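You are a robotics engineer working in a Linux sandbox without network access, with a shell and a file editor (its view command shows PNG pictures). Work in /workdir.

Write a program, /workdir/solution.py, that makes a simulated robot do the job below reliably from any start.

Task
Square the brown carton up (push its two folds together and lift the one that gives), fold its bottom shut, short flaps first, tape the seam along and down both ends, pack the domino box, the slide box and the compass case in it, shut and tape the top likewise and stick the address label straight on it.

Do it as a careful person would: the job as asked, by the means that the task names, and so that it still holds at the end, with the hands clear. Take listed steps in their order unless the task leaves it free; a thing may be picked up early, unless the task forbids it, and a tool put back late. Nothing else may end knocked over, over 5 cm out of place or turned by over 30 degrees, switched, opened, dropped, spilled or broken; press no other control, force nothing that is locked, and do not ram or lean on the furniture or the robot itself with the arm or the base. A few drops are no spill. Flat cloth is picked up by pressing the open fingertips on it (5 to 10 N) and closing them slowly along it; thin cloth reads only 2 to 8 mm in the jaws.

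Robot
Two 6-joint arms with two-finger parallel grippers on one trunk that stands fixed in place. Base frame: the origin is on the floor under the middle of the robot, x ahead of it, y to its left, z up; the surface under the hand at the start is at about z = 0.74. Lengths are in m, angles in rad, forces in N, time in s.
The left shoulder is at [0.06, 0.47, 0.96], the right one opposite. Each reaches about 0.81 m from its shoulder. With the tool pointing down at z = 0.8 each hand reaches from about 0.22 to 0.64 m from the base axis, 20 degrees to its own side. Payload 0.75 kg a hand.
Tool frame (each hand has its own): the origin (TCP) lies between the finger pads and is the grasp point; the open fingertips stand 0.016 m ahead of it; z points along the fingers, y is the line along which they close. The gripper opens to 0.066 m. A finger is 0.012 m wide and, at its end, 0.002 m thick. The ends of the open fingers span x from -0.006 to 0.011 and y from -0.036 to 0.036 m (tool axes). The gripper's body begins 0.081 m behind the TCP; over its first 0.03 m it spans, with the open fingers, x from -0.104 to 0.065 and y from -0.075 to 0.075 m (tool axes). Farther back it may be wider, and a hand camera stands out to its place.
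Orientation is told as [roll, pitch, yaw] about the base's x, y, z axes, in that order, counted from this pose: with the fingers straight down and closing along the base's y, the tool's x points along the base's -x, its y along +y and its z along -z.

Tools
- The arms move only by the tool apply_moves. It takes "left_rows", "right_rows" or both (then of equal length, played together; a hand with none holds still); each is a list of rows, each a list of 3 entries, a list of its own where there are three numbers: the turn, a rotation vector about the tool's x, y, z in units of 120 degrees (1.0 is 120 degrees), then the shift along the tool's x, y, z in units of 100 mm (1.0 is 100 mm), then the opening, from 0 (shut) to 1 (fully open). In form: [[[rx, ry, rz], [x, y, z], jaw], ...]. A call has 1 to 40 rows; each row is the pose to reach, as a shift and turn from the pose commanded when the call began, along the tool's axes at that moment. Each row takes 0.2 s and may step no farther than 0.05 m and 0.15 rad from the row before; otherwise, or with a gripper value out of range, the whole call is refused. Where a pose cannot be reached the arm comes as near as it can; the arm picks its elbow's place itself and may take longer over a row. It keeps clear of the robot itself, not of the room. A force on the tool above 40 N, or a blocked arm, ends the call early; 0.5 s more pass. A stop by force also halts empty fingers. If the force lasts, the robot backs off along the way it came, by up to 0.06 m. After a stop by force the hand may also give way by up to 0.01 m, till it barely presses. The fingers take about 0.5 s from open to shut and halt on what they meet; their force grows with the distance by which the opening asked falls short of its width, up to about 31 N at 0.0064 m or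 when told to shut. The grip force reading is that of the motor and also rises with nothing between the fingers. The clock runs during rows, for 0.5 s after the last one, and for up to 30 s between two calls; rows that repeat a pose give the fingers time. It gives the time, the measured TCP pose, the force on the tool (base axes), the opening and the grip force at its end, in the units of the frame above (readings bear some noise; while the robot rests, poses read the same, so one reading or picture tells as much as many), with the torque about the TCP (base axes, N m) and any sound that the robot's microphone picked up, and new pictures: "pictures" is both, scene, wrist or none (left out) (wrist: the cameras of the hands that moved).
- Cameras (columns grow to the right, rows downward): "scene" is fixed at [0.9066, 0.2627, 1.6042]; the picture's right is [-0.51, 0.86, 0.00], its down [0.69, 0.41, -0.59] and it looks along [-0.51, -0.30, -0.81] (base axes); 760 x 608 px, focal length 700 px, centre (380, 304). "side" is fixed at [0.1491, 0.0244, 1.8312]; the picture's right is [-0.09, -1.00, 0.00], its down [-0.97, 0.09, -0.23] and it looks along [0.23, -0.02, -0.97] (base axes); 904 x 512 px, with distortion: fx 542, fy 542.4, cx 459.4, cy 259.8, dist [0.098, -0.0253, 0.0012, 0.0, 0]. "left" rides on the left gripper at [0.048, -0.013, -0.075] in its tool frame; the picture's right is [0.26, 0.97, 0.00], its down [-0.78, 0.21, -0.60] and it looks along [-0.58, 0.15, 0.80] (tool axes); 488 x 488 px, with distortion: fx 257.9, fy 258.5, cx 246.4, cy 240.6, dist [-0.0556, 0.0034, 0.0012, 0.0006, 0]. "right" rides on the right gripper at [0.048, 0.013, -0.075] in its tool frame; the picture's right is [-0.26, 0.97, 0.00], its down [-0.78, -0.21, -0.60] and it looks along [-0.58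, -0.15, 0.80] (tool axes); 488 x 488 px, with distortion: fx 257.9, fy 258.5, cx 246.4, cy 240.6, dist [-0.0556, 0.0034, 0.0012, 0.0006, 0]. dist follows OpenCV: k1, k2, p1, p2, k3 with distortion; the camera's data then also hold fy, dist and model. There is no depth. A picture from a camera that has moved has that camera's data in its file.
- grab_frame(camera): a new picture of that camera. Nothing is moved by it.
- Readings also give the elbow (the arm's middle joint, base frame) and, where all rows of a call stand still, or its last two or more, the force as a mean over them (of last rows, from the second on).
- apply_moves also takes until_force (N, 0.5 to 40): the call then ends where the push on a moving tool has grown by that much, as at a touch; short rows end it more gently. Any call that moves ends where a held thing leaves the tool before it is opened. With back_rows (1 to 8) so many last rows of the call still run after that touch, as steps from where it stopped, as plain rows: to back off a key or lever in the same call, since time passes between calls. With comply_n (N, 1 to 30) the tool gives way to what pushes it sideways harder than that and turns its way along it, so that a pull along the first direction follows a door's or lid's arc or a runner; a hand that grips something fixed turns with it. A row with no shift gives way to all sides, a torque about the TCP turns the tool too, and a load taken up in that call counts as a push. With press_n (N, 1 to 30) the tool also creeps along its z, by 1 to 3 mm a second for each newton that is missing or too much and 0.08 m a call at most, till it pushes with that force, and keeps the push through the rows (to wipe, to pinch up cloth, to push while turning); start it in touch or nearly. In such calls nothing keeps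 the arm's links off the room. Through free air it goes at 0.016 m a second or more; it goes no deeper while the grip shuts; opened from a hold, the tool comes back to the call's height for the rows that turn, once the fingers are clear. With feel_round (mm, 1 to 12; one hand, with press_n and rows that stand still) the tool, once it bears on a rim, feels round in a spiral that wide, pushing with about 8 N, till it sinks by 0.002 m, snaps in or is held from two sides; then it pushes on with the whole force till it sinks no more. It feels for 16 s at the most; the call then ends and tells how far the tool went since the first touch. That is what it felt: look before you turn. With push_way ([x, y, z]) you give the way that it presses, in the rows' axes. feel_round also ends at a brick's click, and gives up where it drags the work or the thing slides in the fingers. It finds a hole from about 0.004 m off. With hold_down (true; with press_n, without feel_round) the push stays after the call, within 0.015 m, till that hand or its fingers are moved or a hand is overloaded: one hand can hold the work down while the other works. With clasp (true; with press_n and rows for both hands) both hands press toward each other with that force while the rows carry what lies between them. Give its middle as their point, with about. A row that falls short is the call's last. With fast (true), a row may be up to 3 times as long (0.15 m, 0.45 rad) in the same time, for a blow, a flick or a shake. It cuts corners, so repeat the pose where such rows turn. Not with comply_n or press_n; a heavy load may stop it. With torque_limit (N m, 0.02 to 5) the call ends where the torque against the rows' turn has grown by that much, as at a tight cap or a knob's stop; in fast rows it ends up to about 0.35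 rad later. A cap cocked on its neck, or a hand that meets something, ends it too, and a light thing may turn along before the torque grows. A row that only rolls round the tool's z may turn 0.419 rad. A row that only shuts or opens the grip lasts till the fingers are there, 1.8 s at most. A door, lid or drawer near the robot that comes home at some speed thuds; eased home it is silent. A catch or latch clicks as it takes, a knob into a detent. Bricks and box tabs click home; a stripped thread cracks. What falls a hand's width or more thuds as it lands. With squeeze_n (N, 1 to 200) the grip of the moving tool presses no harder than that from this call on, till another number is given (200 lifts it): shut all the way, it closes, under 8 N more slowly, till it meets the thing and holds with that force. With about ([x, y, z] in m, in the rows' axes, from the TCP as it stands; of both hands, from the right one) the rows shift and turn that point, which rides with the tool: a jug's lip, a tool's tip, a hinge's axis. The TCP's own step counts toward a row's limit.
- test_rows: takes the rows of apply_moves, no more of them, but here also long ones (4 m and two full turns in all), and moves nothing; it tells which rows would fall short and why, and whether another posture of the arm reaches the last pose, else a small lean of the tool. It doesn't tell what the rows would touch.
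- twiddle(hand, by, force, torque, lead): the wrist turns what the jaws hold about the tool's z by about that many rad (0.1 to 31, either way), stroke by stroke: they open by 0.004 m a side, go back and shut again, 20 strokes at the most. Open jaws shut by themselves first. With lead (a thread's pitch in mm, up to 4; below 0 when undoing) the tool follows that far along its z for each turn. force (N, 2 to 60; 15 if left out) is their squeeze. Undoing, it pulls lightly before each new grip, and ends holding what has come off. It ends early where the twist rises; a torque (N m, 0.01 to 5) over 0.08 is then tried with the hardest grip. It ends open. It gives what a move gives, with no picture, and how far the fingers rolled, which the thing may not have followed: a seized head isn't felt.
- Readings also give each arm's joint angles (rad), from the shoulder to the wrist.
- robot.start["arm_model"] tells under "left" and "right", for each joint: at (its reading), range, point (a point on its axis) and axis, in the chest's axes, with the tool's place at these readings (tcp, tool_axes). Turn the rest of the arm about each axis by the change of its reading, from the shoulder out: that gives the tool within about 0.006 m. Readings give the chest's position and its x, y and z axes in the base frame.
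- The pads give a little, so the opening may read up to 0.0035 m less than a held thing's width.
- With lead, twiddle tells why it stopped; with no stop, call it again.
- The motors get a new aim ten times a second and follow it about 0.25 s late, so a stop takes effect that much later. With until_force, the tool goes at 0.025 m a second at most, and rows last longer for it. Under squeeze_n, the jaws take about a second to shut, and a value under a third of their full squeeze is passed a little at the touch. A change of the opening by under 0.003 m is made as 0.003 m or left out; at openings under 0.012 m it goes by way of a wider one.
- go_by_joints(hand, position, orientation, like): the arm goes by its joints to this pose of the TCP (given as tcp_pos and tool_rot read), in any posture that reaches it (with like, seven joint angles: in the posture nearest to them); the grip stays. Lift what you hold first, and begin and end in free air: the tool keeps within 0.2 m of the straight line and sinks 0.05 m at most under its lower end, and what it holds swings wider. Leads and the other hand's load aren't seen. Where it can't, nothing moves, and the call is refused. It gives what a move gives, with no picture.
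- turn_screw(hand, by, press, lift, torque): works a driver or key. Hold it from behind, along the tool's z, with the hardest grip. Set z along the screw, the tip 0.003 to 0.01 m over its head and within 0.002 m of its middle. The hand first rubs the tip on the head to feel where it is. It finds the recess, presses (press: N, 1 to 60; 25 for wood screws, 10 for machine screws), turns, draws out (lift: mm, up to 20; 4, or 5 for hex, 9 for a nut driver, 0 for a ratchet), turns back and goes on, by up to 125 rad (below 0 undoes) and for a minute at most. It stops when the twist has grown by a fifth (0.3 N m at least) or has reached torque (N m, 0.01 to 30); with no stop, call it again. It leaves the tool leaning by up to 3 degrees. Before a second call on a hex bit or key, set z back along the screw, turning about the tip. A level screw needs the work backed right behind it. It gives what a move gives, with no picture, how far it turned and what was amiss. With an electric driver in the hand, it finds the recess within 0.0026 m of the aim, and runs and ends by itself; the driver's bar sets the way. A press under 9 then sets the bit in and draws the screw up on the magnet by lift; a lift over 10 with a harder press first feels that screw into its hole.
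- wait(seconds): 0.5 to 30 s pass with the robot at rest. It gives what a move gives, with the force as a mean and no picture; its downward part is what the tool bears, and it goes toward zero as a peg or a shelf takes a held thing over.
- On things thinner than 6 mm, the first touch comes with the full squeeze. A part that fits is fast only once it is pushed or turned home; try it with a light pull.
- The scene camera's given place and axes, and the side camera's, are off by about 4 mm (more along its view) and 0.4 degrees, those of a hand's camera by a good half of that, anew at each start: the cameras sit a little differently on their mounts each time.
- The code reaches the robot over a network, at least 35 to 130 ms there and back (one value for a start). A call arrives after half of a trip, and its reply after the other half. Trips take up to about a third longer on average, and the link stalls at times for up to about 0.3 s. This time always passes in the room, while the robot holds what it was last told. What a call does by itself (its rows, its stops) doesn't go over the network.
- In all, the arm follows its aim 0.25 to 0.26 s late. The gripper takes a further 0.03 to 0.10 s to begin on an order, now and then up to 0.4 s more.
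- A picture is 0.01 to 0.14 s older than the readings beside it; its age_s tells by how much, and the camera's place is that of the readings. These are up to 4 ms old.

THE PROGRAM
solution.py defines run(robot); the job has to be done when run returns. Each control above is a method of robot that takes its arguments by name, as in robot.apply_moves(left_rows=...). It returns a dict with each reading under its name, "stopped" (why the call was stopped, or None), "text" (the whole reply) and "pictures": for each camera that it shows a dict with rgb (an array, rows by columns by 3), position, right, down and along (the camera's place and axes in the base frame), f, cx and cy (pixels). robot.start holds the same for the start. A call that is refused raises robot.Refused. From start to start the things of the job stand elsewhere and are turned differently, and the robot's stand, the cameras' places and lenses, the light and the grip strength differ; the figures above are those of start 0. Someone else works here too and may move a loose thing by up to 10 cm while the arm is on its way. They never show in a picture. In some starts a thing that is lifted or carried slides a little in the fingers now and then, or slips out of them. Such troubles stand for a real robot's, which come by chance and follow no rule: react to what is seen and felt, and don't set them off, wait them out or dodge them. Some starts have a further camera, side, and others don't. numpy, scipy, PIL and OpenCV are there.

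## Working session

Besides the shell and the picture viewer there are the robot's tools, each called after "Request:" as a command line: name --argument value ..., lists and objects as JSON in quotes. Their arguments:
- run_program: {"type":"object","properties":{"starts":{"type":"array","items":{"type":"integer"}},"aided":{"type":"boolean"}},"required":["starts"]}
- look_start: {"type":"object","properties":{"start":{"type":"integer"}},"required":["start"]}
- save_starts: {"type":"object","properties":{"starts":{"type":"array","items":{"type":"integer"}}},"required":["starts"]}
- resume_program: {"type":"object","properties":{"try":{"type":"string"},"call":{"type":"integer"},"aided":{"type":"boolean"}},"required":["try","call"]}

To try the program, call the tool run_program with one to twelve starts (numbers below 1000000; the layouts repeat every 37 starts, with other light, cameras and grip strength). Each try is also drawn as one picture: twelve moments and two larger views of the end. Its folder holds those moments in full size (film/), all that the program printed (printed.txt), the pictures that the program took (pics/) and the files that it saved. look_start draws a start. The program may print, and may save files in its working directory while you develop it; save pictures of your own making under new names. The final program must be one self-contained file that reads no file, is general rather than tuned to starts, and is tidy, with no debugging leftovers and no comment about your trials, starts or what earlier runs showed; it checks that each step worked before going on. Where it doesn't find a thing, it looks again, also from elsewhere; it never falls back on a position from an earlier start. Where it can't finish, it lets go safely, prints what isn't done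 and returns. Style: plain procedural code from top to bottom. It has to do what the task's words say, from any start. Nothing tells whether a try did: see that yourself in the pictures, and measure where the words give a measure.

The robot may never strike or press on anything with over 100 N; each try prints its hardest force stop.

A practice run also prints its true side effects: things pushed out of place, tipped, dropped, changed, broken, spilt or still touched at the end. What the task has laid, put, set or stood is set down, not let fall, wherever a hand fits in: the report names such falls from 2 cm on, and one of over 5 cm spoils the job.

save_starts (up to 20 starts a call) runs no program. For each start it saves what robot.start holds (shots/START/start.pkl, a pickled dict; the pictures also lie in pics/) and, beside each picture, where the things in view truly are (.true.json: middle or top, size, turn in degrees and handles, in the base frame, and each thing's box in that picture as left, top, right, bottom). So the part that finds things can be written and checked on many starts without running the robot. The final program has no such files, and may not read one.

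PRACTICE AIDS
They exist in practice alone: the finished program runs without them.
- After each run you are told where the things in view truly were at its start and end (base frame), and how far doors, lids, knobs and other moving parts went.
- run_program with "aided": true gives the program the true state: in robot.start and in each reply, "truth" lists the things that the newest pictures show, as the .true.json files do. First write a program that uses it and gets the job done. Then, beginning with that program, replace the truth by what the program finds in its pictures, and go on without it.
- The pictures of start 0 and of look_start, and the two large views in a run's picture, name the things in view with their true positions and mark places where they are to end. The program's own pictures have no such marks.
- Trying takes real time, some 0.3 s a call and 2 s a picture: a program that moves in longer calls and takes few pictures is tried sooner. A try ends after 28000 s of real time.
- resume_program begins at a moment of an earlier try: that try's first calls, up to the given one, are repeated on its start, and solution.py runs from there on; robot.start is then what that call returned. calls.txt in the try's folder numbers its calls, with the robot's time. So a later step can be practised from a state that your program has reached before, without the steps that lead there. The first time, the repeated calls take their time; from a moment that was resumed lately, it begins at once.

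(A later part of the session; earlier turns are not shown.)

```bash
cd /workdir/dev; cat p5_carton.py p7_fold.py
```

```text
# ------------------------------------------------------ finding the carton

def note_carton(T, shape=None):
    S['carton'] = T
    if shape is not None:
        S['shape'] = np.array(shape, float)
    S['things']['carton'] = (plates(T, S['shape']), PLATES)


def on_table(T, lift=0.0, shape=None):
    lowest = block_corners(plates(T, S['shape'] if shape is None else shape), PLATES)[..., 2].min()
    return shifted(T, (TABLE + lift - lowest) * Z)


def fit_carton(views, T, shape, doubt, reach=0.0):
    """Fit the carton's pose, and its shape within the doubt (degrees) about each angle; with a reach, search for it first."""
    if reach:
        solids = block_corners(plates(T, shape), PLATES) - np.r_[T[:2, 3], TABLE]
        layers = [(v, colour_votes(v, is_card), solids) for v in views if v['name'] not in HANDS]
        x, y, yaw, _ = search(layers, T[:2, 3], reach, np.radians(np.arange(-44, 45, 4)), 0.005)
        T = pose([x, y, T[2, 3]], turn(yaw * Z) @ T[:3, :3])

    def placed(x):
        return pose(T[:3, 3] + x[:3], turn(x[3:6]) @ T[:3, :3])

    sigma = np.r_[0.01, 0.01, 0.0015, 0.008, 0.008, 0.06, np.radians(doubt)]
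    x, spread, counts = refine(views, lambda x: plates(placed(x), x[6:]), carton_outline, np.r_[np.zeros(6), shape], sigma,
                               [16, 12, 8, 5, 3, 3])
    report_carton(views, placed(x), x[6:], spread, counts)  # DEV
    return counts[:, 0].sum() / (counts[:, 1].sum() + 20), placed(x), x[6:]


def flap_support(v, votes, poses, flap):
    """How well a picture bears a flap out: by its edges, and by card where it is and nothing else would be."""
    T, eye = poses[flap], v['T'][:3, 3]
    body, *edges, colour = carton_outline(poses, v, 4)
    own = (body == flap) & (np.abs(edges[0][:, 1] + np.sign(7.5 - flap) * FLAP / 2) > 0.015)
    local, outward, along = (a[own] @ T[:3, :3].T for a in edges)
    pixels, _, found, shown = find_edges(v, local + T[:3, 3], outward, along, colour, 4)
    miss = np.linalg.norm(pixels - project(v, local + T[:3, 3]), axis=1)
    face = apply(T, lattice((-1, 1), (-1, 1), 0, 10) * (PLATES[flap] - 0.005))
    others, pixels = hits(eye, face, np.delete(poses, flap, 0), np.delete(PLATES, flap, 0)).min(1), project(v, face)
    card = sample(votes, pixels) * inside(v, pixels) * (others > 1)
    area = np.where(np.isinf(others), card, np.minimum(card, 0)).sum() * abs(unit(eye - T[:3, 3]) @ T[:3, 2])
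    return np.sum(found * np.exp(-(miss / 3) ** 2)) - 0.3 * shown.sum() + area


def read_flaps(views):
    """Try all angles for each upper flap, and note those that the pictures bear out best."""
    votes = [colour_votes(v, is_card) for v in views]
    for flap in upper_flaps():
        angles, scores = np.r_[np.degrees(S['shape'][flap - 3]), -20:100:4], []
        for angle in angles:
            poses = plates(S['carton'], np.where(np.arange(9) == flap - 3, np.radians(angle), S['shape']))
            scores.append(sum(flap_support(v, seen, poses, flap) for v, seen in zip(views, votes)))
        log('   flap', flap, *['%d:%.0f' % (angles[k], scores[k]) for k in [0, *np.argsort(scores)[:-4:-1]]])  # DEV
        if max(scores) > scores[0] + 6:
            set_flaps([flap], [angles[np.argmax(scores)]])


def see_carton(doubt=(2,) + (4,) * 8, guesses=(), flaps=False):
    """Look at the carton from where the hands are and note how it is. Gives the share of its edges that were found."""
    views = look(*fixed_cameras(), *HANDS)
    best = fit_carton(views, S['carton'], S['shape'], doubt)
    for T, shape in [(S['carton'], S['shape']), *guesses]:
        if best[0] < 0.6:
            best = max(best, fit_carton(views, T, shape, doubt, 0.13), key=lambda fit: fit[0])
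    keep('fit', pack_views(views))  # DEV
    if flaps and best[0] > 0.25:
        note_carton(*best[1:])
        read_flaps(views)
        best = fit_carton(views, S['carton'], S['shape'], doubt)
    if best[0] > 0.4:
        note_carton(*best[1:])
    return best[0]


def find_carton(doubt=(6,) + (6,) * 8, guesses=(), flaps=False):
    """Stand back and look at the carton from both sides."""
    for distance in (0.36, 0.45):
        watch(S['carton'][:3, 3], distance=distance)
        if see_carton(doubt, guesses, flaps) > 0.4:
            return
    raise Failed('the carton is not as it should be')


def meet_carton(prepare, doubt=(2,) + (4,) * 8):
    """Let the hands go to the carton and look at it; begin anew where it has been moved. Gives the hands' paths."""
    for _ in range(4):
        before = S['carton']
        paths = prepare()
        if see_carton(doubt) < 0.3:
            find_carton()
            continue
        distance, angle = gap(before, S['carton'])
        if distance < 0.012 and angle < 0.08:
            change = S['carton'] @ inv(before)
            change = planar(*(S['carton'] - planar(0, 0, yaw_of(change)) @ before)[:2, 3], yaw_of(change), 0)
            return [[change @ T for T in path] for path in paths]
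    raise Failed('the carton does not stay in place')


def deck():
    """Frame on the middle of the carton's upper opening: x across it away from the robot, y along it to the left."""
    T = S['carton']
    return pose(T[:3, 3] + (HEIGHT / 2 + CARD / 2) * Z, frame(Z, T[:3, 0] * np.sign(T[:3, 0] @ [-0.5, 1, 0])))


def upper_flaps():
    """Plate numbers of the upper flaps: near, far, right and left."""
    normals = plates(S['carton'], S['shape'])[:4, :3, 2] @ deck()[:3, :2]
    return (4 if S['carton'][2, 2] > 0 else 8) + np.c_[normals.argmin(0), normals.argmax(0)].ravel()


def set_flaps(flaps, angles):
    shape = S['shape'].copy()
    shape[np.array(flaps) - 3] = np.radians(angles)
    note_carton(S['carton'], shape)


def around(*touched):
    """The obstacles without these plates of the carton."""
    poses, halves = obstacles(['carton'])
    return tuple(np.concatenate([a, np.delete(b, touched, 0)]) for a, b in zip((poses, halves), S['things']['carton']))


# --------------------------------------------------- setting the carton up

def at_folds(F, spread, angle, slid=0.0, depth=None):
    """Both tools at the folds of the carton that lay flat at F, slid along itself and opened by an angle (degrees).

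    The right hand's outer fingertip is on the fold, or on the wall at a depth below it.
    """
    a, u = np.radians(angle), F[:3, 0]

    def finger(x, z, lean, y):
        R = frame(-Z * np.cos(np.radians(lean)) + u * np.sin(np.radians(lean)), -u)
        return pose(apply(F, [x + slid - FOLD, 0, z]) - R @ [0.002, -y, 0.016], R)

    x, z, share = spread + LENGTH + BREADTH * np.cos(a) + CARD * np.sin(a), BREADTH * np.sin(a), min(1, angle / 60)
    return (finger(-spread - CARD * np.sin(a), 0.003, max(24, angle - 48), 0.002),
            finger(x, max(0.007, z + 0.002 - 0.008 * share), -9 - 9 * share, 0.033) if depth is None
            else finger(x - depth / np.tan(max(a, np.radians(65))), z + 2 * CARD - depth, -25, 0.033))


def slide_of(F):
    """How far the carton is pushed along itself while it opens, to stay in the right arm's reach."""
    return max(0.03, F[1, 3] + 0.085)


def hold_wall(wall, roll, along, depth=0.084, skew=0):
    """Tool pose that pinches a wall, by way of the open flap at the end to which its y points."""
    return wall @ tip([along, HEIGHT / 2 + FLAP - depth, 0], rot(Z, skew * np.sign(along)) @ frame(-Y, roll * Z))


def plan_standing():
    """The best way for the right hand to take the open carton by its upper wall and stand it bottom up."""
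    square = np.r_[np.pi / 2, S['shape'][1:]]
    before = plates(S['carton'], S['shape'])
    wall = 0 if before[0, 2, 3] > before[2, 2, 3] else 2
    before, after = before[wall], plates(np.eye(4), square)[wall]
    hanging = before @ inv(after)
    goal = min((on_table(planar(*STAND, yaw), 0, square) for yaw in (ALONG, -ALONG)), key=lambda T: gap(T, hanging)[1])
    way = [on_table(between(hanging, goal, t), 0.025, square) for t in np.linspace(0, 1, int(gap(hanging, goal)[1] / 0.25) + 3)]
    paths = [[hold_wall(before, roll, along, depth, skew) for depth, skew in ((-0.015, -15), (0.04, -8), (0.084, 0))]
             + [hold_wall(T @ after, roll, along) for T in way + [goal]]
             + [hold_wall(goal @ after, roll, along, depth, skew) for depth, skew in ((0.04, -8), (-0.012, -18))]
             for roll in (1, -1) for along in np.array([0.04, 0.06, 0.075]) * -np.sign(before[1, 0])]
    return paths, goal


def push(rows=4, **forces):
    """Change the forces with which the hands press."""
    return move(forces=forces, rows=rows)


def slide_flat():
    """Drag the flat carton to its site, under the fingertips of both hands."""
    goal = S['flat site']

    def prepare():
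        start, paths = flat_place(), []
        for hand in HANDS:
            holds_ = [tip([SIGN[hand] * x, 0, 0], rot(Z, swing_) @ frame(rot(Y, SIGN[hand] * lean) @ -Z, roll * Y))
                      for x, lean, swing_ in ((0.12, 0, 0), (0.12, 12, 0), (0.15, 12, 0), (0.155, 20, -30 * SIGN[hand])) for roll in (1, -1)]
            options = [[shifted(F @ H, z * Z) for F, z in ((start, 0.05), (start, 0.007), (goal, 0.007), (goal, 0.05))] for H in holds_]
            paths.append(enter(hand, options, obstacles(['table', 'carton']), 1))
        return paths

    for _ in range(4):
        distance, angle = gap(flat_place(), goal)
        if distance < 0.007 and angle < 0.04:
            return
        paths = meet_carton(prepare, np.zeros(9))
        move(*(path[1] for path in paths), step=0.01)
        push(left=-6 * Z, right=-6 * Z)
        ends = [goal @ inv(flat_place()) @ path[1] for path in paths]
        push(3, **{hand: min(2.5, 150 * gap(path[1], end)[0]) * unit(end[:3, 3] - path[1][:3, 3]) - 6 * Z
                   for hand, path, end in zip(HANDS, paths, ends)})
        move(*ends, step=0.007)
        move(*(shifted(end, 0.06 * Z) for end in ends), forces={hand: np.zeros(3) for hand in HANDS}, step=0.012)
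        note_carton(goal @ inv(flat_place()) @ S['carton'])
        if see_carton(np.zeros(9)) < 0.45:
            find_carton(np.zeros(9))
    raise Failed('the flat carton does not slide')


def opened(F, slid, angle):
    """Pose and shape of the carton that lay flat at F."""
    a = np.radians(angle)
    return lying(*apply(F, [slid + BREADTH / 2 * (np.cos(a) - 1), 0, 0])[:2], yaw_of(F), a), np.r_[a, np.zeros(8)]


def open_folds(F, first, last, slide, depth):
    """Push the folds together from one angle to another, the harder the flatter the carton still is."""
    for low, high, force in ((0, 15, 14), (15, 28, 13), (28, 45, 7), (45, 65, 3), (65, 90, 2)):
        angles = np.linspace(max(low, first), min(high, last), 5)[1:]
        if first < high and low < last:
            way = [at_folds(F, 0, a, slide * np.clip((a - 15) / 55, 0, 1), depth) for a in angles]
            move(*map(list, zip(*way)), step=0.008, forces={'left': force * F[:3, 0], 'right': -force * F[:3, 0]})
            peek()  # DEV


def square_up():
    """Push the two folds together and lift the right one; then bend the corners past square so that they stay."""
    for _ in range(6):
        angle = 0 if S['shape'][0] < 0.15 else np.degrees(S['shape'][0])
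        depth = 0.02 if angle > 25 else None
        if angle > 66:
            return
        if angle == 0:
            slide_flat()

        def laid():
            return flat_place() @ pose([BREADTH / 2 * (1 - np.cos(S['shape'][0])), 0, 0])

        def prepare():
            left, right = at_folds(laid(), 0.009, angle, 0, depth)
            away = 0.02 * laid()[:3, 0] * (angle > 25)
            return [enter(hand, [[shifted(T, 0.06 * Z + way), shifted(T, 0.017 * Z + way / 2), T]], obstacles(['table', 'carton']), jaw, 0.008)
                    for hand, T, way, jaw in zip(HANDS, (left, right), (0 * away, away), (0, 1))]

        paths = meet_carton(prepare, np.r_[3 * (angle > 0), np.zeros(8)])
        F = laid()
        u, slide = F[:3, 0], slide_of(F) * (depth is None)
        for k, step, within in ((1, 0.015, 0.001), (2, 0.006, 0.0007)):
            move(*(path[k] for path in paths), step=step)
            settle(within, **{hand: path[k] for hand, path in zip(HANDS, paths)})
        for force in (3, 14) if angle < 15 else (2,):
            move(*at_folds(F, 0, angle, 0, depth), step=0.004, rows=5, forces={'left': force * u, 'right': -force * u})
        open_folds(F, angle, 90 if depth else 80, slide, depth)
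        if depth:
            move(right=at_folds(F, 0, 90, 0, 0.028)[1], forces={'right': -10 * Z - 2 * u}, rows=5)
        else:
            move(right=[at_folds(F, (80 - a) / 1500, a, slide)[1] for a in (70, 60, 50)], forces={'right': np.zeros(3)}, step=0.012)
        peek()  # DEV
        move(left=shifted(aimed('left'), 0.02 * Z - 0.025 * u), forces={'left': np.zeros(3)}, step=0.01)
        move(left=shifted(aimed('left'), 0.14 * Z - 0.06 * u))
        for angles, force in (((97, 104, 110), 10), ((117, 124, 132), 5), ((120, 108, 96), 0)) if depth else ():
            move(right=[at_folds(F, 0, a, 0, 0.028)[1] for a in angles], step=0.008, forces={'right': -force * Z})
            peek()  # DEV
        move(right=shifted(aimed('right'), 0.02 * u + 0.05 * Z), step=0.01)
        note_carton(*opened(F, slide, 79 if depth else 48))
        find_carton((12,) + (2,) * 8, [opened(F, slide / 2, a) for a in (2, 25, 55, 100)])
    raise Failed('the carton does not stay open')


def stand_up():
    """Stand the open carton on the edges of its top flaps."""
    for _ in range(3):
        if S['carton'][2, 2] > 0.9:
            return
        park('left')
        (path,) = meet_carton(lambda: [enter('right', plan_standing()[0], obstacles(['carton']), 0.5, 0.012)])
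        fallen, goal = (S['carton'], S['shape']), plan_standing()[1]
        move(right=path[1:3], step=0.012)
        settle(right=path[2])
        grip(right=0)
        if move(right=path[3], step=0.01) and move(right=path[4:-3], step=0.015, angle=0.06):
            move(right=path[-3], step=0.005)
        peek()  # DEV
        grip(right=0.4)
        move(right=path[-2:], step=0.012)
        note_carton(goal)
        find_carton((8,) + (4,) * 8, [fallen])
    raise Failed('the carton does not stand')


# ------------------------------------------------------ shutting the flaps

def own_side(hand):
    """The deck, turned so that its y points to the hand's end."""
    return deck() @ pose(R=rot(Z, 90 + 90 * SIGN[hand]))


def on_short(hand, roll, angle, lean, radius=0.048, x=0.0):
    """Fingertips on the outside of the short flap at the hand's end, side by side across the carton."""
    a, R = np.radians(angle), frame(rot(X, -lean) @ -Z, roll * X)
    normal = np.array([0, np.cos(a), np.sin(a)])
    point = np.array([x, (LENGTH + CARD) / 2 - radius * np.sin(a), radius * np.cos(a) - 1.5 * CARD])
    return own_side(hand) @ tip(point + normal * (CARD / 2 + 0.0055 * abs(normal @ R[:, 0])), R)


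def on_long(hand, roll, angle):
    """Closed fingertips on the outside of a long flap: the near one for the left hand, the far one for the right."""
    a, R = np.radians(angle), rot(Z, np.interp(angle, [0, 50], [15, 0])) @ frame(rot(X, -48) @ -Z, roll * X)
    point = [0.056 * np.sin(a) - 0.005 * np.cos(a) - (BREADTH + CARD) / 2, 0.02, 0.056 * np.cos(a) + 0.006 * np.sin(a) - CARD / 2]
    return own_side(hand) @ tip(point, R)


def forked(roll, angle, radius=-0.002, back=0.0):
    """The right hand's fingers either side of the near flap; the inner one keeps the short flap down."""
    R = frame(rot(X, -40) @ -Z, roll * X)
    hinge = own_side('right') @ pose([(BREADTH + CARD) / 2, 0, -CARD / 2], rot(Y, -angle))
    return hinge @ tip(np.array([0, 0.078, radius]) - back * R[:, 2], R)


def fold_first_flap():
    """Hold the near wall with the left hand, and square the corners by folding in the right short flap."""
    def prepare():
        wall = deck() @ pose([-(BREADTH + CARD) / 2, 0, -(HEIGHT + CARD) / 2], np.column_stack([Y, Z, X]))
        wall[:3, 3] = plates(S['carton'], S['shape'])[upper_flaps()[0] % 4, :3, 3]
        paths = [[hold_wall(wall, roll, 0.05, depth) for depth in (-0.015, 0.04, 0.084)] for roll in (1, -1)]
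        return [enter('left', paths, obstacles(['carton']), 0.5, 0.012)]

    (pinch,) = meet_carton(prepare)
    near, _, right, _ = upper_flaps()
    move(left=pinch[1:], step=0.012)
    settle(left=pinch[2])
    grip(left=0)
    shape = np.r_[np.pi / 2, S['shape'][1:]]
    square = plates(S['carton'], S['shape'])[near % 4] @ inv(plates(np.eye(4), shape)[near % 4])
    goal = planar(*SITE, min((ALONG, -ALONG), key=lambda yaw: abs(wrap(yaw - yaw_of(square)))), square[2, 3])
    change = goal @ inv(planar(*square[:2, 3], yaw_of(square), square[2, 3]))
    move(left=[shifted(pinch[2], 0.004 * Z), shifted(change @ pinch[2], 0.004 * Z), change @ pinch[2]], step=0.008, angle=0.05)
    note_carton(change @ square, shape)
    peek()  # DEV
    stages = [(a, 40, 0.055, 0.028) for a in (-38, -10, 5, 25)] + [(45, 42, 0.053, 0.02), (70, 44, 0.05, 0.008)]
    paths = [[on_short('right', roll, *stage) for stage in stages + [(a, 44, 0.045) for a in (90, 110, 120)]] for roll in (1, -1)]
    path = enter('right', paths, around(right, right % 4), 1, 0.012, 14)
    move(right=path[1:4], step=0.005)
    peek()  # DEV
    move(right=path[4:6], step=0.006)
    peek()  # DEV
    move(right=path[6:], jaws={'right': 0.5}, step=0.006)
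    peek()  # DEV
    call('wait', seconds=8)
    move(right=path[-2:3:-1] + [shifted(path[4], 0.04 * Z - 0.02 * deck()[:3, 1])], step=0.012)
    set_flaps([right], [75])
    grip(left=0.5)
    move(left=change @ pinch[0], step=0.02)
    peek()  # DEV


def reach_long_flap(hand, flap):
    """Bring a hand's fingertips over the outside of its long flap; gives their way down to the shut flap."""
    angles = np.linspace(np.degrees(S['shape'][flap - 3]) - 26, 90, 9)
    return enter(hand, [[on_long(hand, roll, a) for a in angles] for roll in (1, -1)], around(flap, flap % 4), 0, 0.008, 14)


def fold_second_flap():
    """Fold in the left short flap, and the near long flap over both short ones."""
    near, far, right, left = upper_flaps()

    def prepare():
        forks = [[forked(roll, 0, 0.06)] + [forked(roll, a) for a in (0, 18, 36, 54)] + [forked(roll, 54, back=0.09)] for roll in (1, -1)]
        shorts = [[on_short('left', roll, a, 48, 0.05, 0.02) for a in (-28, 0, 20, 45, 70, 90, 108)] for roll in (1, -1)]
        return [enter('left', shorts, around(left, left % 4), 0, 0.012, 14), enter('right', forks, obstacles(['carton']), 0.4, 0.008)]

    short, fork = meet_carton(prepare, (3,) + (8,) * 8)
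    move(right=fork[1], step=0.01)
    grip(right=0)
    move(left=short[1:], step=0.006)
    peek()  # DEV
    move(right=fork[2:5], step=0.006, angle=0.05)
    peek()  # DEV
    move(left=[short[-2], shifted(short[-2], 0.06 * Z + 0.06 * deck()[:3, 1])], step=0.012)
    set_flaps([near, right, left], [50, 90, 90])
    see_carton((2,) + (6,) * 8)
    path = reach_long_flap('left', near)
    move(left=path[1:5], step=0.006)
    peek()  # DEV
    grip(right=0.2)
    move(right=fork[5], step=0.008)
    peek()  # DEV
    move(left=path[5:], step=0.006)


def fold_last_flap():
    """Fold the far long flap while the left hand holds the near one down, and crease both."""
    near, far, right, left = upper_flaps()
    push(left=-15 * Z)
    set_flaps([near], [90])
    see_carton((2,) + (6,) * 8)
    path = reach_long_flap('right', far)
    move(right=path[1:5], step=0.006)
    peek()  # DEV
    move(right=path[5:], step=0.006)
    push(right=-10 * Z, left=-10 * Z)
    peek()  # DEV
    call('wait', seconds=10)
    move(*(shifted(aimed(hand), 0.07 * Z - 0.03 * SIGN[hand] * Y) for hand in HANDS), forces={hand: np.zeros(3) for hand in HANDS}, step=0.01)
    set_flaps([near, far], [53, 53])


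def shut_flaps():
    glance()
    clear_zone(site_zone())
    for _ in range(5):
        near, far, right, left = np.degrees(S['shape'][upper_flaps() - 3])
        if near > 38:
            check(min(right, left) > 70, 'a short flap is not under the long one')
            if far > 38:
                return
            (path,) = meet_carton(lambda: [reach_long_flap('left', upper_flaps()[0])])
            move(left=path[1:], step=0.006)
            fold_last_flap()
        elif right > 45:
            fold_second_flap()
            fold_last_flap()
        else:
            fold_first_flap()
        find_carton((4,) + (6,) * 8, flaps=True)
    raise Failed('the flaps do not stay folded')
```

```bash
cd /workdir/dev; cat p8_tape.py p9_job.py dev_rt.py
```

```text
# ------------------------------------------------ turning the carton about

CORNER = np.array([LENGTH / 2 + CARD, BREADTH / 2 + CARD])


def round_edge(point, out, up, lean, roll, back=0.0):
    """Open jaws astride an edge of the carton; the fingers lean from along the edge (0) to square on it (90 degrees)."""
    a = np.radians(lean)
    return tip(point + (back - 0.033 + 0.006 * abs(np.cos(a))) * out, frame(-out * np.sin(a) - up * np.cos(a), roll * np.cross(up, out)))


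def turn_carton(place, yaw):
    """Take the carton by two opposite edges and slide it to a place, with its seam at this yaw."""
    goal = planar(*place, yaw - ALONG, deck()[2, 3])

    def way():
        return [between(deck(), goal, t) for t in np.linspace(0, 1, int(gap(deck(), goal)[1] / 0.2) + 3)]

    def prepare():
        paths = []
        for hand in HANDS:
            point, out, options = np.r_[-SIGN[hand] * CORNER[::-1], -0.022], -SIGN[hand] * unit(X + Y), []
            for lean, roll in [(lean, roll) for lean in (20, 30, 40) for roll in (1, -1)]:
                H, off_ = round_edge(point, out, Z, lean, roll), shifted(round_edge(point, out, Z, lean, roll, 0.025), 0.02 * Z)
                if any(clearance(hand, q, S['things']['carton'], 1, first=14) > 0.006 for q in postures(hand, deck() @ H)):
                    options.append([deck() @ off_] + [T @ H for T in way()] + [goal @ off_])
            paths.append(enter(hand, options, obstacles(['carton']), 1))
        return paths

    for _ in range(3):
        distance, angle = gap(deck(), goal)
        if distance < 0.012 and angle < 0.06:
            return
        paths, start = meet_carton(prepare), deck()
        holds_ = [inv(start) @ path[1] for path in paths]
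        move(*(path[1] for path in paths), step=0.008)
        for T in way():
            force = 6 * T[:3, :3] @ unit(np.r_[CORNER[::-1], 0])
            move(*(T @ H for H in holds_), forces={'left': -force, 'right': force}, step=0.012, angle=0.06, rows=4)
        push(left=np.zeros(3), right=np.zeros(3))
        move(*(goal @ inv(start) @ path[0] for path in paths), step=0.012)
        note_carton(goal @ inv(start) @ S['carton'])
        find_carton((1,) + (6,) * 8)
    raise Failed('the carton does not turn')


def turn_over():
    """Clasp the carton by two opposite edges and roll it about its diagonal onto its bottom."""
    slant = np.arctan2(CORNER[1], CORNER[0])
    goal = planar(*SITE, slant, TABLE + 0.078 + CARD)

    def way():
        start = deck() @ pose([0, 0, -0.078], turn(-slant * Z))
        middle = planar(*(start[:2, 3] + SITE) / 2, 0, 0.98)
        rise, sink = ([(T, 0), (shifted(T, 0.03 * Z), 0), (between(shifted(T, (0.98 - T[2, 3]) * Z), middle, 0.4), 0.6)] for T in (start, goal))
        return [(T, 0, k) for T, k in rise] + [(middle, a, 1) for a in range(0, 181, 15)] + [(T, 180, k) for T, k in sink[::-1]]

    def clasp(hand, roll, T, rolled, share, back=0.0):
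        out = rot(Y, rolled) @ turn((slant - np.pi / 4) * Z) @ (-SIGN[hand] * Y)
        lean = 50 + 40 * share
        return T @ round_edge(-SIGN[hand] * np.linalg.norm(CORNER) * Y, out, rot(Y, rolled) @ Z, lean if rolled < 90 else 180 - lean, roll, back)

    def prepare():
        return [enter(hand, [[clasp(hand, roll, *way()[0], 0.04)] + [clasp(hand, roll, *stage) for stage in way()]
                             + [clasp(hand, roll, *way()[-1], 0.04)] for roll in (1, -1)], obstacles(['carton']), 1) for hand in HANDS]

    glance()
    clear_zone(site_zone())
    paths, stages = meet_carton(prepare), way()
    move(*(path[1] for path in paths), step=0.008)
    for first, last in ((0, 0), (1, 1), (2, 2), (3, 3), (4, 15), (16, 16), (17, 17), (18, 18)):
        force = 6 * stages[last][0][:3, 1]
        move(*(path[first + 1:last + 2] for path in paths), forces={'left': -force, 'right': force}, step=0.012, angle=0.08,
             rows=4 if first == last else 2)
    peek()  # DEV
    push(left=np.zeros(3), right=np.zeros(3))
    move(*(path[-1] for path in paths), step=0.012)
    note_carton(goal @ pose(R=rot(Y, 180)) @ inv(stages[0][0]) @ S['carton'])
    find_carton((1,) + (6,) * 8)


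# ------------------------------------------------------------------ taping

ROLLER = np.array([0.141, -0.05, 0])
GUN_HUNG = pose([-0.0606, -0.017, -0.013], rot(Y, -47) @ GUN_GRASP[:3, :3])
GUN_BALLS = np.array([[x, -0.017, 0, 0.018] for x in np.arange(-0.14, -0.03, 0.025)]
                     + [[*corner, 0.024] for corner in drum(0.036, 0.0085, 0.032, -0.008, 0.008).reshape(9, -1, 3)[:, :2].reshape(-1, 3)]
                     + [[x, y, z, 0.017] for x, y in ((0.10, -0.03), (0.125, -0.025), (0.137, -0.046)) for z in (-0.014, 0.014)])


def fit_held(name, hand, G, views):
    """How a thing lies between the fingers: the tool's pose in its frame, or None if it isn't seen there."""
    T = tool(hand)
    x, spread, counts = refine(views, lambda x: (T @ small(x) @ inv(G))[None], silhouette(KINDS[name][1]), np.zeros(6),
                               [0.006, 0.0007, 0.006, 0.006, 0.08, 0.006], [30, 20, 12, 8, 5, 3, 3])
    report_held(name, hand, G @ inv(small(x)), views, spread, counts)  # DEV
    if counts[:, 0].sum() > 0.35 * counts[:, 1].sum() + 10:
        return G @ inv(small(x))


def load_gun(G):
    S['grasp'], S['point']['right'] = G, apply(inv(G), ROLLER)
    S['load']['right'] = np.c_[apply(inv(G), GUN_BALLS[:, :3]), GUN_BALLS[:, 3]]
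    S['weight']['right'] = (apply(inv(G), [0.02, 0, 0]), 3.4)


def unload(hand):
    for key in ('load', 'point', 'weight'):
        S[key].pop(hand, None)


def take_gun():
    for _ in range(3):
        above, *arc = approach('right', 'tape gun', plan_gun, 0.8)
        keep('gun', pack_views(look('right')))  # DEV
        move(right=arc[0], step=0.015)
        settle(right=arc[0])
        grip(right=0, rest=6)
        if holds('right', 0.022) and move(right=arc[1:], step=0.012) and holds('right', 0.022):
            load_gun(GUN_HUNG)
            move(right=shifted(arc[-1], 0.04 * Z))
            G = fit_held('tape gun', 'right', GUN_HUNG, look(*fixed_cameras(), 'right'))
            load_gun(GUN_HUNG if G is None else G)
            S['rest'] = S['place'].pop('tape gun')
            del S['things']['tape gun']
            return
        grip(right=0.8)
        move(right=shifted(aimed('right'), 0.06 * Z))
    raise Failed('the tape gun can not be grasped')


def put_gun(gun):
    """Set the gun down roller first, and let it swing flat."""
    G = S['grasp']
    slid = gun[:3, 0] * (G[0, 3] - GUN_HUNG[0, 3])
    mark, q, (above, *arc) = plan_gun(shifted(gun, slid))
    check(q is not None, 'the tape gun can not be put back')
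    travel('right', nearest('right', shifted(arc[-1], 0.03 * Z), q[-1]), None, 0.015)
    move(right=arc[:1:-1], step=0.012)
    unload('right')
    move(right=arc[1::-1], step=0.008)
    settle(right=arc[0])
    grip(right=0.8)
    move(right=above, step=0.02)
    find_thing('tape gun', look(*fixed_cameras(), 'right'), [(gun[:2, 3], 0.1)])


def rolling(s, z, lean, twist=6, x=0.0):
    """Tool pose with the gun's roller at s along the seam and z over the deck; the gun leans the way that it goes."""
    a = np.radians(lean)
    R = np.column_stack([[0, -np.sin(a), -np.cos(a)], [0, -np.cos(a), np.sin(a)], -X])
    G = S['grasp']
    return deck() @ pose([x, s, z] - R @ ROLLER, R) @ pose(G[:3, 3], rot(Z, -twist) @ G[:3, :3])


def lay_tape():
    """One strip up the far end, along the seam and down the near end, while the left hand holds the carton down."""
    wall, r = 0.1245, 0.0105

    def prepare():
        paths = [[deck() @ tip([0, 0.01, z], rot(Z, -swing_) @ frame(rot(X, -lean) @ -Z, -X)) for z in (0.075, 0.03, 0.003)]
                 for lean, swing_ in ((55, 0), (52, 15))]
        return [enter('left', paths, obstacles(['carton']), 1, 0.008)]

    (path,) = meet_carton(prepare)
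    move(left=path[1:], step=0.008)
    push(left=-20 * Z)
    set_flaps(upper_flaps()[:2], [90, 90])
    see_carton((1,) + (2,) * 8)
    t = deck()[:3, 1]
    mark, q = rate('right', [rolling(-0.15, 0.03, 12), rolling(-0.15, -0.05, 0), rolling(-wall, 0, 4), rolling(-0.12, 0, 37), rolling(0, 0, 45),
                             rolling(0.135, -0.012, 63, 0), rolling(0.15, -0.05, 36, -5.5)], obstacles(['carton']), None)
    log('  enter right lay_tape', round(mark, 2))  # DEV
    check(q is not None, 'the tape gun does not reach the seam')
    travel('right', q[0], None, 0.012)
    move(right=rolling(-0.15, -0.056, 0), step=0.012)
    watch_gun('start')  # DEV
    move(right=rolling(-wall, -0.056, 2), step=0.006)
    move(right=rolling(-wall, -0.044, 2), forces={'right': 6.5 * t}, rows=5)
    watch_gun('pressed')  # DEV
    move(right=rolling(-wall, 0.002, 4), step=0.005)
    for s, z, lean, along, down in ((-0.124, 0.004, 35, 6, 0), (-0.12, 0.018, 37, 5.5, 0), (-0.085, r, 38, 2, 7)):
        watch_gun('up')  # DEV
        move(right=rolling(s, z, lean), forces={'right': along * t - down * Z}, step=0.004, angle=0.05)
    watch_gun('on top', 'left')  # DEV
    move(left=shifted(aimed('left'), 0.025 * Z + 0.03 * t), forces={'left': np.zeros(3)}, rows=4)
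    path = enter('left', [[deck() @ tip([0.058, 0.03, z], frame(rot(Y, 52) @ -Z, Y)) for z in (0.028, 0.003)]], obstacles(['carton']), 0, 0.008)
    move(left=path[1], step=0.008)
    push(left=-20 * Z)
    watch_gun('side')  # DEV
    move(right=[rolling(-0.03, r, 42), rolling(0.105, r, 50)], step=0.006)
    watch_gun('end')  # DEV
    move(right=rolling(0.12, r - 0.002, 50), forces={'right': -5 * Z}, step=0.003)
    move(right=rolling(0.135, 0.01, 55, 0), forces={'right': np.zeros(3)}, step=0.004, rows=4)
    move(right=[rolling(0.135, -0.012, 63, 0, 0.008), rolling(wall, -0.012, 63, 0, 0.008)], step=0.005, angle=0.05)
    watch_gun('over')  # DEV
    move(right=rolling(wall, -0.014, 60, -5.5, 0.012), forces={'right': -6.5 * t}, rows=6)
    move(right=rolling(wall, -0.05, 60, -5.5, 0.012), step=0.005)
    watch_gun('down')  # DEV
    move(right=rolling(wall + 0.002, -0.05, 50, -5.5, 0.012), forces={'right': -4 * t}, step=0.004, angle=0.04)
    move(right=rolling(wall + 0.0044, -0.05, 38, -5.5, 0.012), step=0.004, angle=0.04)
    watch_gun('cut')  # DEV
    move(right=rolling(0.15, -0.05, 36, -5.5), forces={'right': np.zeros(3)}, step=0.005)
    move(right=rolling(0.14, 0.05, 45, -5.5), step=0.008)
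    watch_gun('off')  # DEV
    move(left=shifted(aimed('left'), 0.05 * Z + 0.03 * deck()[:3, 0]), right=rolling(0.05, 0.09, 45, -5.5), forces={'left': np.zeros(3)}, rows=4)


def turn_for_taping():
    glance()
    clear_zone(site_zone())
    turn_carton(SITE, TURNED)


def tape_seam():
    take_gun()
    lay_tape()
    put_gun(S['rest'])
    find_carton((1,) + (8,) * 8)
    keep('tape', pack_views(look(*fixed_cameras(), *HANDS)))  # DEV
    check(np.all(S['shape'][upper_flaps()[:2] - 3] > np.radians(80)), 'the tape does not hold the flaps')


# ---------------------------------------------------- packing and labelling

def pack_box(name):
    across, along, foot, tilt = STOWAGE[name]
    hand, G = take_box(name, lambda T: plan_packing(name, T))

    def stowed():
        T = deck() @ pose([across, along, 0], rot(X, tilt))
        T[2, 3] = foot + BOXES[name][0][2]
        return T @ box_grasp(name, 0.043 - across, 28)

    def prepare():
        T = stowed()
        return [enter(hand, [[shifted(T, (0.95 - foot) * Z), T]], obstacles(['carton']), None, 0.015)]

    ((above, T),) = meet_carton(prepare, (1,) + (4,) * 8)
    settle(**{hand: above})
    fit_held(name, hand, G, look(hand))
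    unload(hand)
    for height in (0.08, 0.03, 0):
        move(**{hand: shifted(T, height * Z)}, step=0.012)
        settle(**{hand: shifted(T, height * Z)}, tries=1)
    peek(name)  # DEV
    grip(**{hand: 1})
    move(**{hand: above}, step=0.02)
    peek(name)  # DEV


def pack():
    for name in STOWAGE:
        glance()
        clear_zone(site_zone())
        park(HANDS[hand_for(S['place'][name][:3, 3]) == 'left'])
        pack_box(name)
    park()


def pinching(F, x, z, pitch, roll):
    """Tool pose that holds the label by its front end; F has its x along the label."""
    return F @ tip([x, 0, z], frame(rot(Y, pitch) @ X, roll * Z))


def stick_label():
    """Pull the label off its feeder, lay it beside the seam and along it, and press it on."""
    def spot():
        return deck() @ pose([0.038, 0, 0.002], rot(Z, -90))

    def plan(T):
        F, blocks = T @ pose(R=rot(Z, 90)), obstacles(['label'])
        paths = [[pinching(F, x, z, 25, roll) for x, z in ((-0.08, 0), (-0.034, 0), (-0.05, 0.003), (-0.08, 0.01), (-0.12, 0.03), (-0.12, 0.08))]
                 for roll in (1, -1)]
        return choose('left', paths, blocks, 0.3)

    park('right')
    path = approach('left', 'label', plan, 0.3)
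    roll = np.sign(path[0][2, 1])
    settle(left=path[0])
    move(left=path[1], step=0.006)
    settle(0.001, left=path[1])
    grip(left=0, rest=5)
    move(left=path[2:5], step=0.004)
    move(left=path[5], step=0.015)
    keep('label', pack_views(look(*fixed_cameras(), 'left')))  # DEV
    del S['place']['label']
    S['load']['left'] = np.array([[0.035 * -roll * 0, roll * 0.3 * z, z, 0.033] for z in (0.04, 0.065)])

    def prepare():
        arc = [pinching(spot(), LABEL[1] - 0.081 * np.cos(a), 0.081 * np.sin(a), pitch, roll)
               for a, pitch in zip(np.radians([43, 30, 20, 11]), (35, 33, 31, 30))]
        return [enter('left', [[shifted(arc[0], 0.035 * Z), shifted(arc[0], 0.008 * Z)] + arc], obstacles(['carton']), None)]

    (path,) = meet_carton(prepare, (1,) + (1,) * 8)
    unload('left')
    move(left=path[1], step=0.01)
    settle(0.001, left=path[1])
    move(left=path[2:], step=0.004)
    P = spot()
    dab = enter('right', [[P @ tip([0.036, 0, z], frame(rot(X, lean) @ -Z, roll * X)) for z in (0.03, 0)]
                          for lean in (20, 35) for roll in (1, -1)], obstacles(['carton']), 0)[1]
    move(right=dab, step=0.006)
    push(right=-6 * Z)
    grip(left=0.1)
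    move(left=shifted(aimed('left'), 0.002 * Z - 0.02 * P[:3, 0]), step=0.003)
    move(left=shifted(aimed('left'), 0.04 * Z - 0.03 * P[:3, 0]), step=0.006)
    park('left')
    for x, y in [(x, y) for x in (-0.011, -0.061) for y in (0, 0.022, -0.022)]:
        T = shifted(dab, P[:3, :3] @ [x, y, -0.001])
        move(right=[shifted(aimed('right'), 0.012 * Z), shifted(T, 0.012 * Z)], jaws={'right': 0.42}, forces={'right': np.zeros(3)}, step=0.012)
        move(right=T, forces={'right': -6 * Z}, rows=4)
    move(right=shifted(aimed('right'), 0.05 * Z), forces={'right': np.zeros(3)}, step=0.01)
    find_carton((1,) + (1,) * 8)
    peek('label')  # DEV


def tidy_up():
    """Put the tape gun back where it was at first."""
    if 'home' in S:
        home = S['home']
        zone = np.vstack([thing_balls('tape gun', between(S['place']['tape gun'], home, t), 0.012) for t in (0.5, 1)])
        shift = next(d for d in np.arange(0, 0.2, 0.01) if cdist([SITE + [0, d]], zone[:, :2]).min() > 0.165)
        if shift > 0:
            turn_carton(SITE + [0, shift], TURNED)
        shift_gun(home)
    park()


# ----------------------------------------------------------------- the job

STEPS = [('finding the carton', learn_arms), ('finding the other things', find_things), ('making room', make_room),
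         ('squaring the carton', square_up), ('standing it up', stand_up), ('folding its bottom', shut_flaps),
         ('turning it', turn_for_taping), ('taping its bottom', tape_seam), ('turning it over', turn_over), ('packing', pack),
         ('folding its top', shut_flaps), ('turning it again', turn_for_taping), ('taping its top', tape_seam),
         ('labelling', stick_label), ('putting the tape gun back', tidy_up)]

# ---- DEV runtime
import sys, pickle, base64, time, traceback
np.set_printoptions(precision=4, suppress=True, linewidth=220)
def log(*a, **k):
    with open('log.txt', 'a') as f: print(*a, file=f, **k)
def after_call(name, r):
    S['n'] = S.get('n', 0) + 1
    if name != 'grab_frame': LINK.pop('truth', None)
    if r.get('truth') is not None: LINK.setdefault('truth', {}).update({t['name']: t for t in r['truth']})
    if name == 'grab_frame': return
    s = '#%d t=%.0f' % (S['n'], r['time_s'])
    for h in HANDS:
        if h in S['aim'] and LINK.get('was' + h) is not S['aim'][h]:
            LINK['was' + h] = S['aim'][h]
            M, C = tool(h), aimed(h)
            LINK.setdefault('raw', []).append((h, joints(h), S['cmd'][h], r[h + '_wrist_force'], r[h + '_ft_torque'], S['aim'][h]))
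            s += ' | %s %s e%s r%s F%s w%.1f' % (h[0], np.round(M[:3, 3], 3), np.round((M[:3, 3] - C[:3, 3]) * 1000).astype(int), np.round(np.degrees(rotvec(M[:3, :3] @ C[:3, :3].T)), 1), np.round(r[h + '_wrist_force']).astype(int), r[h + '_width'] * 1000)
    if r['stopped']: s += ' STOP ' + str(r['stopped'])[:110]
    extra = [l for l in r['text'].split('\n') if not l.startswith(('stops so far', 'stopped in', 'left_', 'right_', 'chest', 'time_s', 'left joints', 'right joints'))]
    for l in extra:
        if l.startswith('heard'): LINK.setdefault('heard', []).append(l[7:])
    if LINK.get('quiet') == 2: extra = [l for l in extra if not l.startswith('heard')]
    if not LINK.get('quiet') or r['stopped'] or extra: log(' '.join(s.split()), *extra)
def mark(name):
    log('== MARK', name, S.get('n', 0))
    S['last'] = {k: v for k, v in LINK['last'].items() if k not in ('pictures', 'truth')}
    pickle.dump(S, open('mark_%s.pkl' % name, 'wb'))
def show(*names):
    T = LINK.get('truth', {})
    now = lambda n: '%.0f' % T['brown carton ' + n]['now'] if 'brown carton ' + n in T else '?'
    for n, t in T.items():
        if any(k in n for k in names) and 'now' not in t and 'centre' in t and n != 'brown carton': log('     T', n, t['centre'], 'yaw', t['yaw'], 'tilt', t['tilt'], t['foot_top_z'])
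    if 'carton' in names and T:
        t = T.get('brown carton')
        log('     C', *([t['centre'], 'yaw', t['yaw'], 'tilt', t['tilt']] if t else []), 'corner', now('left wall'), now('right wall'), *[e + ' ' + ','.join(now('%s %s flap' % (w, e)) for w in ('front', 'right', 'back', 'left')) for e in ('bottom', 'top')])
def peek(*names, cam='side'):
    v = look(cam); show('carton', *names); return v[0]
def keep(name, x):
    LINK['kept'] = LINK.get('kept', 0) + 1
    pickle.dump(x, open('keep_%03d_%s.pkl' % (S.get('n', 0), name), 'wb'))
def true_carton():
    """carton frame from the truth: front wall's middle, and flap pivots"""
    T = LINK.get('truth', {}); g = lambda n: T.get('brown carton ' + n)
    out = {}
    for k, n in enumerate(['front', 'right', 'back', 'left']):
        for e, (end, off) in enumerate((('bottom', 4), ('top', 8))):
            t = g('%s %s flap' % (n, end))
            if t: out[off + k] = (np.array(t['centre']), t['now'])
    return out
def report_carton(views, T, shape, spread, counts):
    P = plates(T, shape); tr = true_carton(); e = ''
    if tr:
        C = np.array([c for c, a in tr.values()]) + off()
        E = min((np.array([P[k - k % 4 + (k + r) % 4][:3, 3] for k in tr]) - C for r in (0, 2)), key=lambda E: np.abs(E).sum()) * 1000
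        e = 'err %s dev %s' % (np.round(E.mean(0)).astype(int), np.round(np.abs(E - E.mean(0)).max(0)).astype(int))
    log('  FIT', np.round(T[:3, 3], 3), 'yaw %.0f' % np.degrees(yaw_of(T)), ','.join('%.0f' % a for a in np.degrees(shape)), '%.2f' % (counts[:, 0].sum() / (counts[:, 1].sum() + 20)), ' '.join('%d/%d' % tuple(c) for c in counts), e)
def heard():
    h = LINK.pop('heard', []); return ','.join(h)
TRUE_NAME = {'tape gun': 'blue tape gun', 'label': 'address label'}
def report_thing(name, views, place, spread, counts):
    t = LINK.get('truth', {}).get(TRUE_NAME.get(name, name)); e = ''
    if t: e = 'err %s %.1f' % (np.round((place[:2] - t['centre'][:2] - off()[:2]) * 1000, 1), (np.degrees(place[2]) - t['yaw'] + 90) % 180 - 90 if name in BOXES else (np.degrees(place[2]) - t['yaw'] + 180) % 360 - 180)
    log('  THING %-12s' % name, np.round(place[:2], 3), '%.0f' % np.degrees(wrap(place[2])), e, 'spread', np.round(spread[:2] * 1000, 1), ' '.join('%d/%d' % tuple(c) for c in counts))
def off(): return S.get('off', np.zeros(3))
def note_offset(place):
    t = LINK.get('truth', {}).get('brown carton')
    if t:
        S['off'] = np.r_[apply(planar(*place), [-0.075, 0, 0])[:2] - t['centre'][:2], 0]; log('OFF', S['off'] * 1000, 'yaw', round(np.degrees(place[2]) - t['yaw'], 1))
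def pack_views(views): return dict(views=[{k: (x.astype(np.float16) if k == 'rgb' else x) for k, x in v.items() if k != 'soft'} for v in views], truth=LINK.get('truth'), S={k: x for k, x in S.items() if k != 'last'})
def true_pose(name):
    t = LINK.get('truth', {}).get(TRUE_NAME.get(name, name))
    return t
def report_held(name, hand, G, views, spread, counts):
    t = true_pose(name); e = ''; T = tool(hand) @ inv(G)
    if t:
        e = 'err(tool) %s' % np.round(tool(hand)[:3, :3].T @ (T[:3, 3] - t['centre'] - off()) * 1000, 1)
        if 'handles' in t:
            v = tool(hand)[:3, :3].T @ (np.array(t['centre']) - t['handles'][0]); e += ' true lam %.1f' % np.degrees(np.arctan2(v[2], v[0]))
    log('  HELD', name, np.round(G[:3, 3] * 1000, 1), 'lam %.1f' % np.degrees(np.arctan2(G[0, 2], abs(G[0, 0]))), e, 'spread', np.round(spread[[0, 2, 4]] * [1000, 1000, 57], 1), ' '.join('%d/%d' % tuple(c) for c in counts))
    keep('held', dict(pack_views(views), G=G, name=name, hand=hand, T=tool(hand)))
def watch_gun(what, *cams):
    look('scene', *cams); t = true_pose('tape gun'); G = S['grasp']; T = tool('right') @ inv(G); e = ''
    if t:
        c, h = apply(inv(T), t['centre'] + off()), apply(inv(T), t['handles'][0] + off())
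        v = c - h; yaw = np.arctan2(v[1], v[0]) - np.arctan2(0.017, 0.093); pit = np.arctan2(-v[2], np.hypot(v[0], v[1]))
        e = 'true %s twist %.1f pitch %.1f' % (np.round(apply(inv(deck()) @ T @ pose(c, turn([0, 0, yaw]) @ turn([0, pit, 0])), ROLLER) * 1000), np.degrees(yaw), np.degrees(pit))
    log('     %-8s kin' % what, np.round(apply(inv(deck()) @ T, ROLLER) * 1000), e, heard())
def dev_run(robot, first, last, resume=None, without=()):
    import zlib
    LINK.update(quiet=2, without=without)
    try:
        if resume:
            S.update(pickle.loads(zlib.decompress(base64.b64decode(resume)))); LINK.update(robot=robot, last=robot.start)
            if 'left_tcp_pos' not in robot.start: LINK['last'] = S['last']
        else: begin(robot)
        if 'experiment' in globals(): return experiment(robot)
        for k in range(first, last + 1):
            t0 = time.time(); STEPS[k][1](); h = heard()
            log('STEP', k, STEPS[k][0], 'done t=%.0f' % LINK['last']['time_s'], 'real %.0f' % (time.time() - t0), h[:80]); mark(str(k + 1))
    except Exception as e:
        log('FAIL', traceback.format_exc()[-700:]); print('FAIL', repr(e)[:200])
        try: look(*fixed_cameras(), *HANDS); show('carton')
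        except Exception: pass
```

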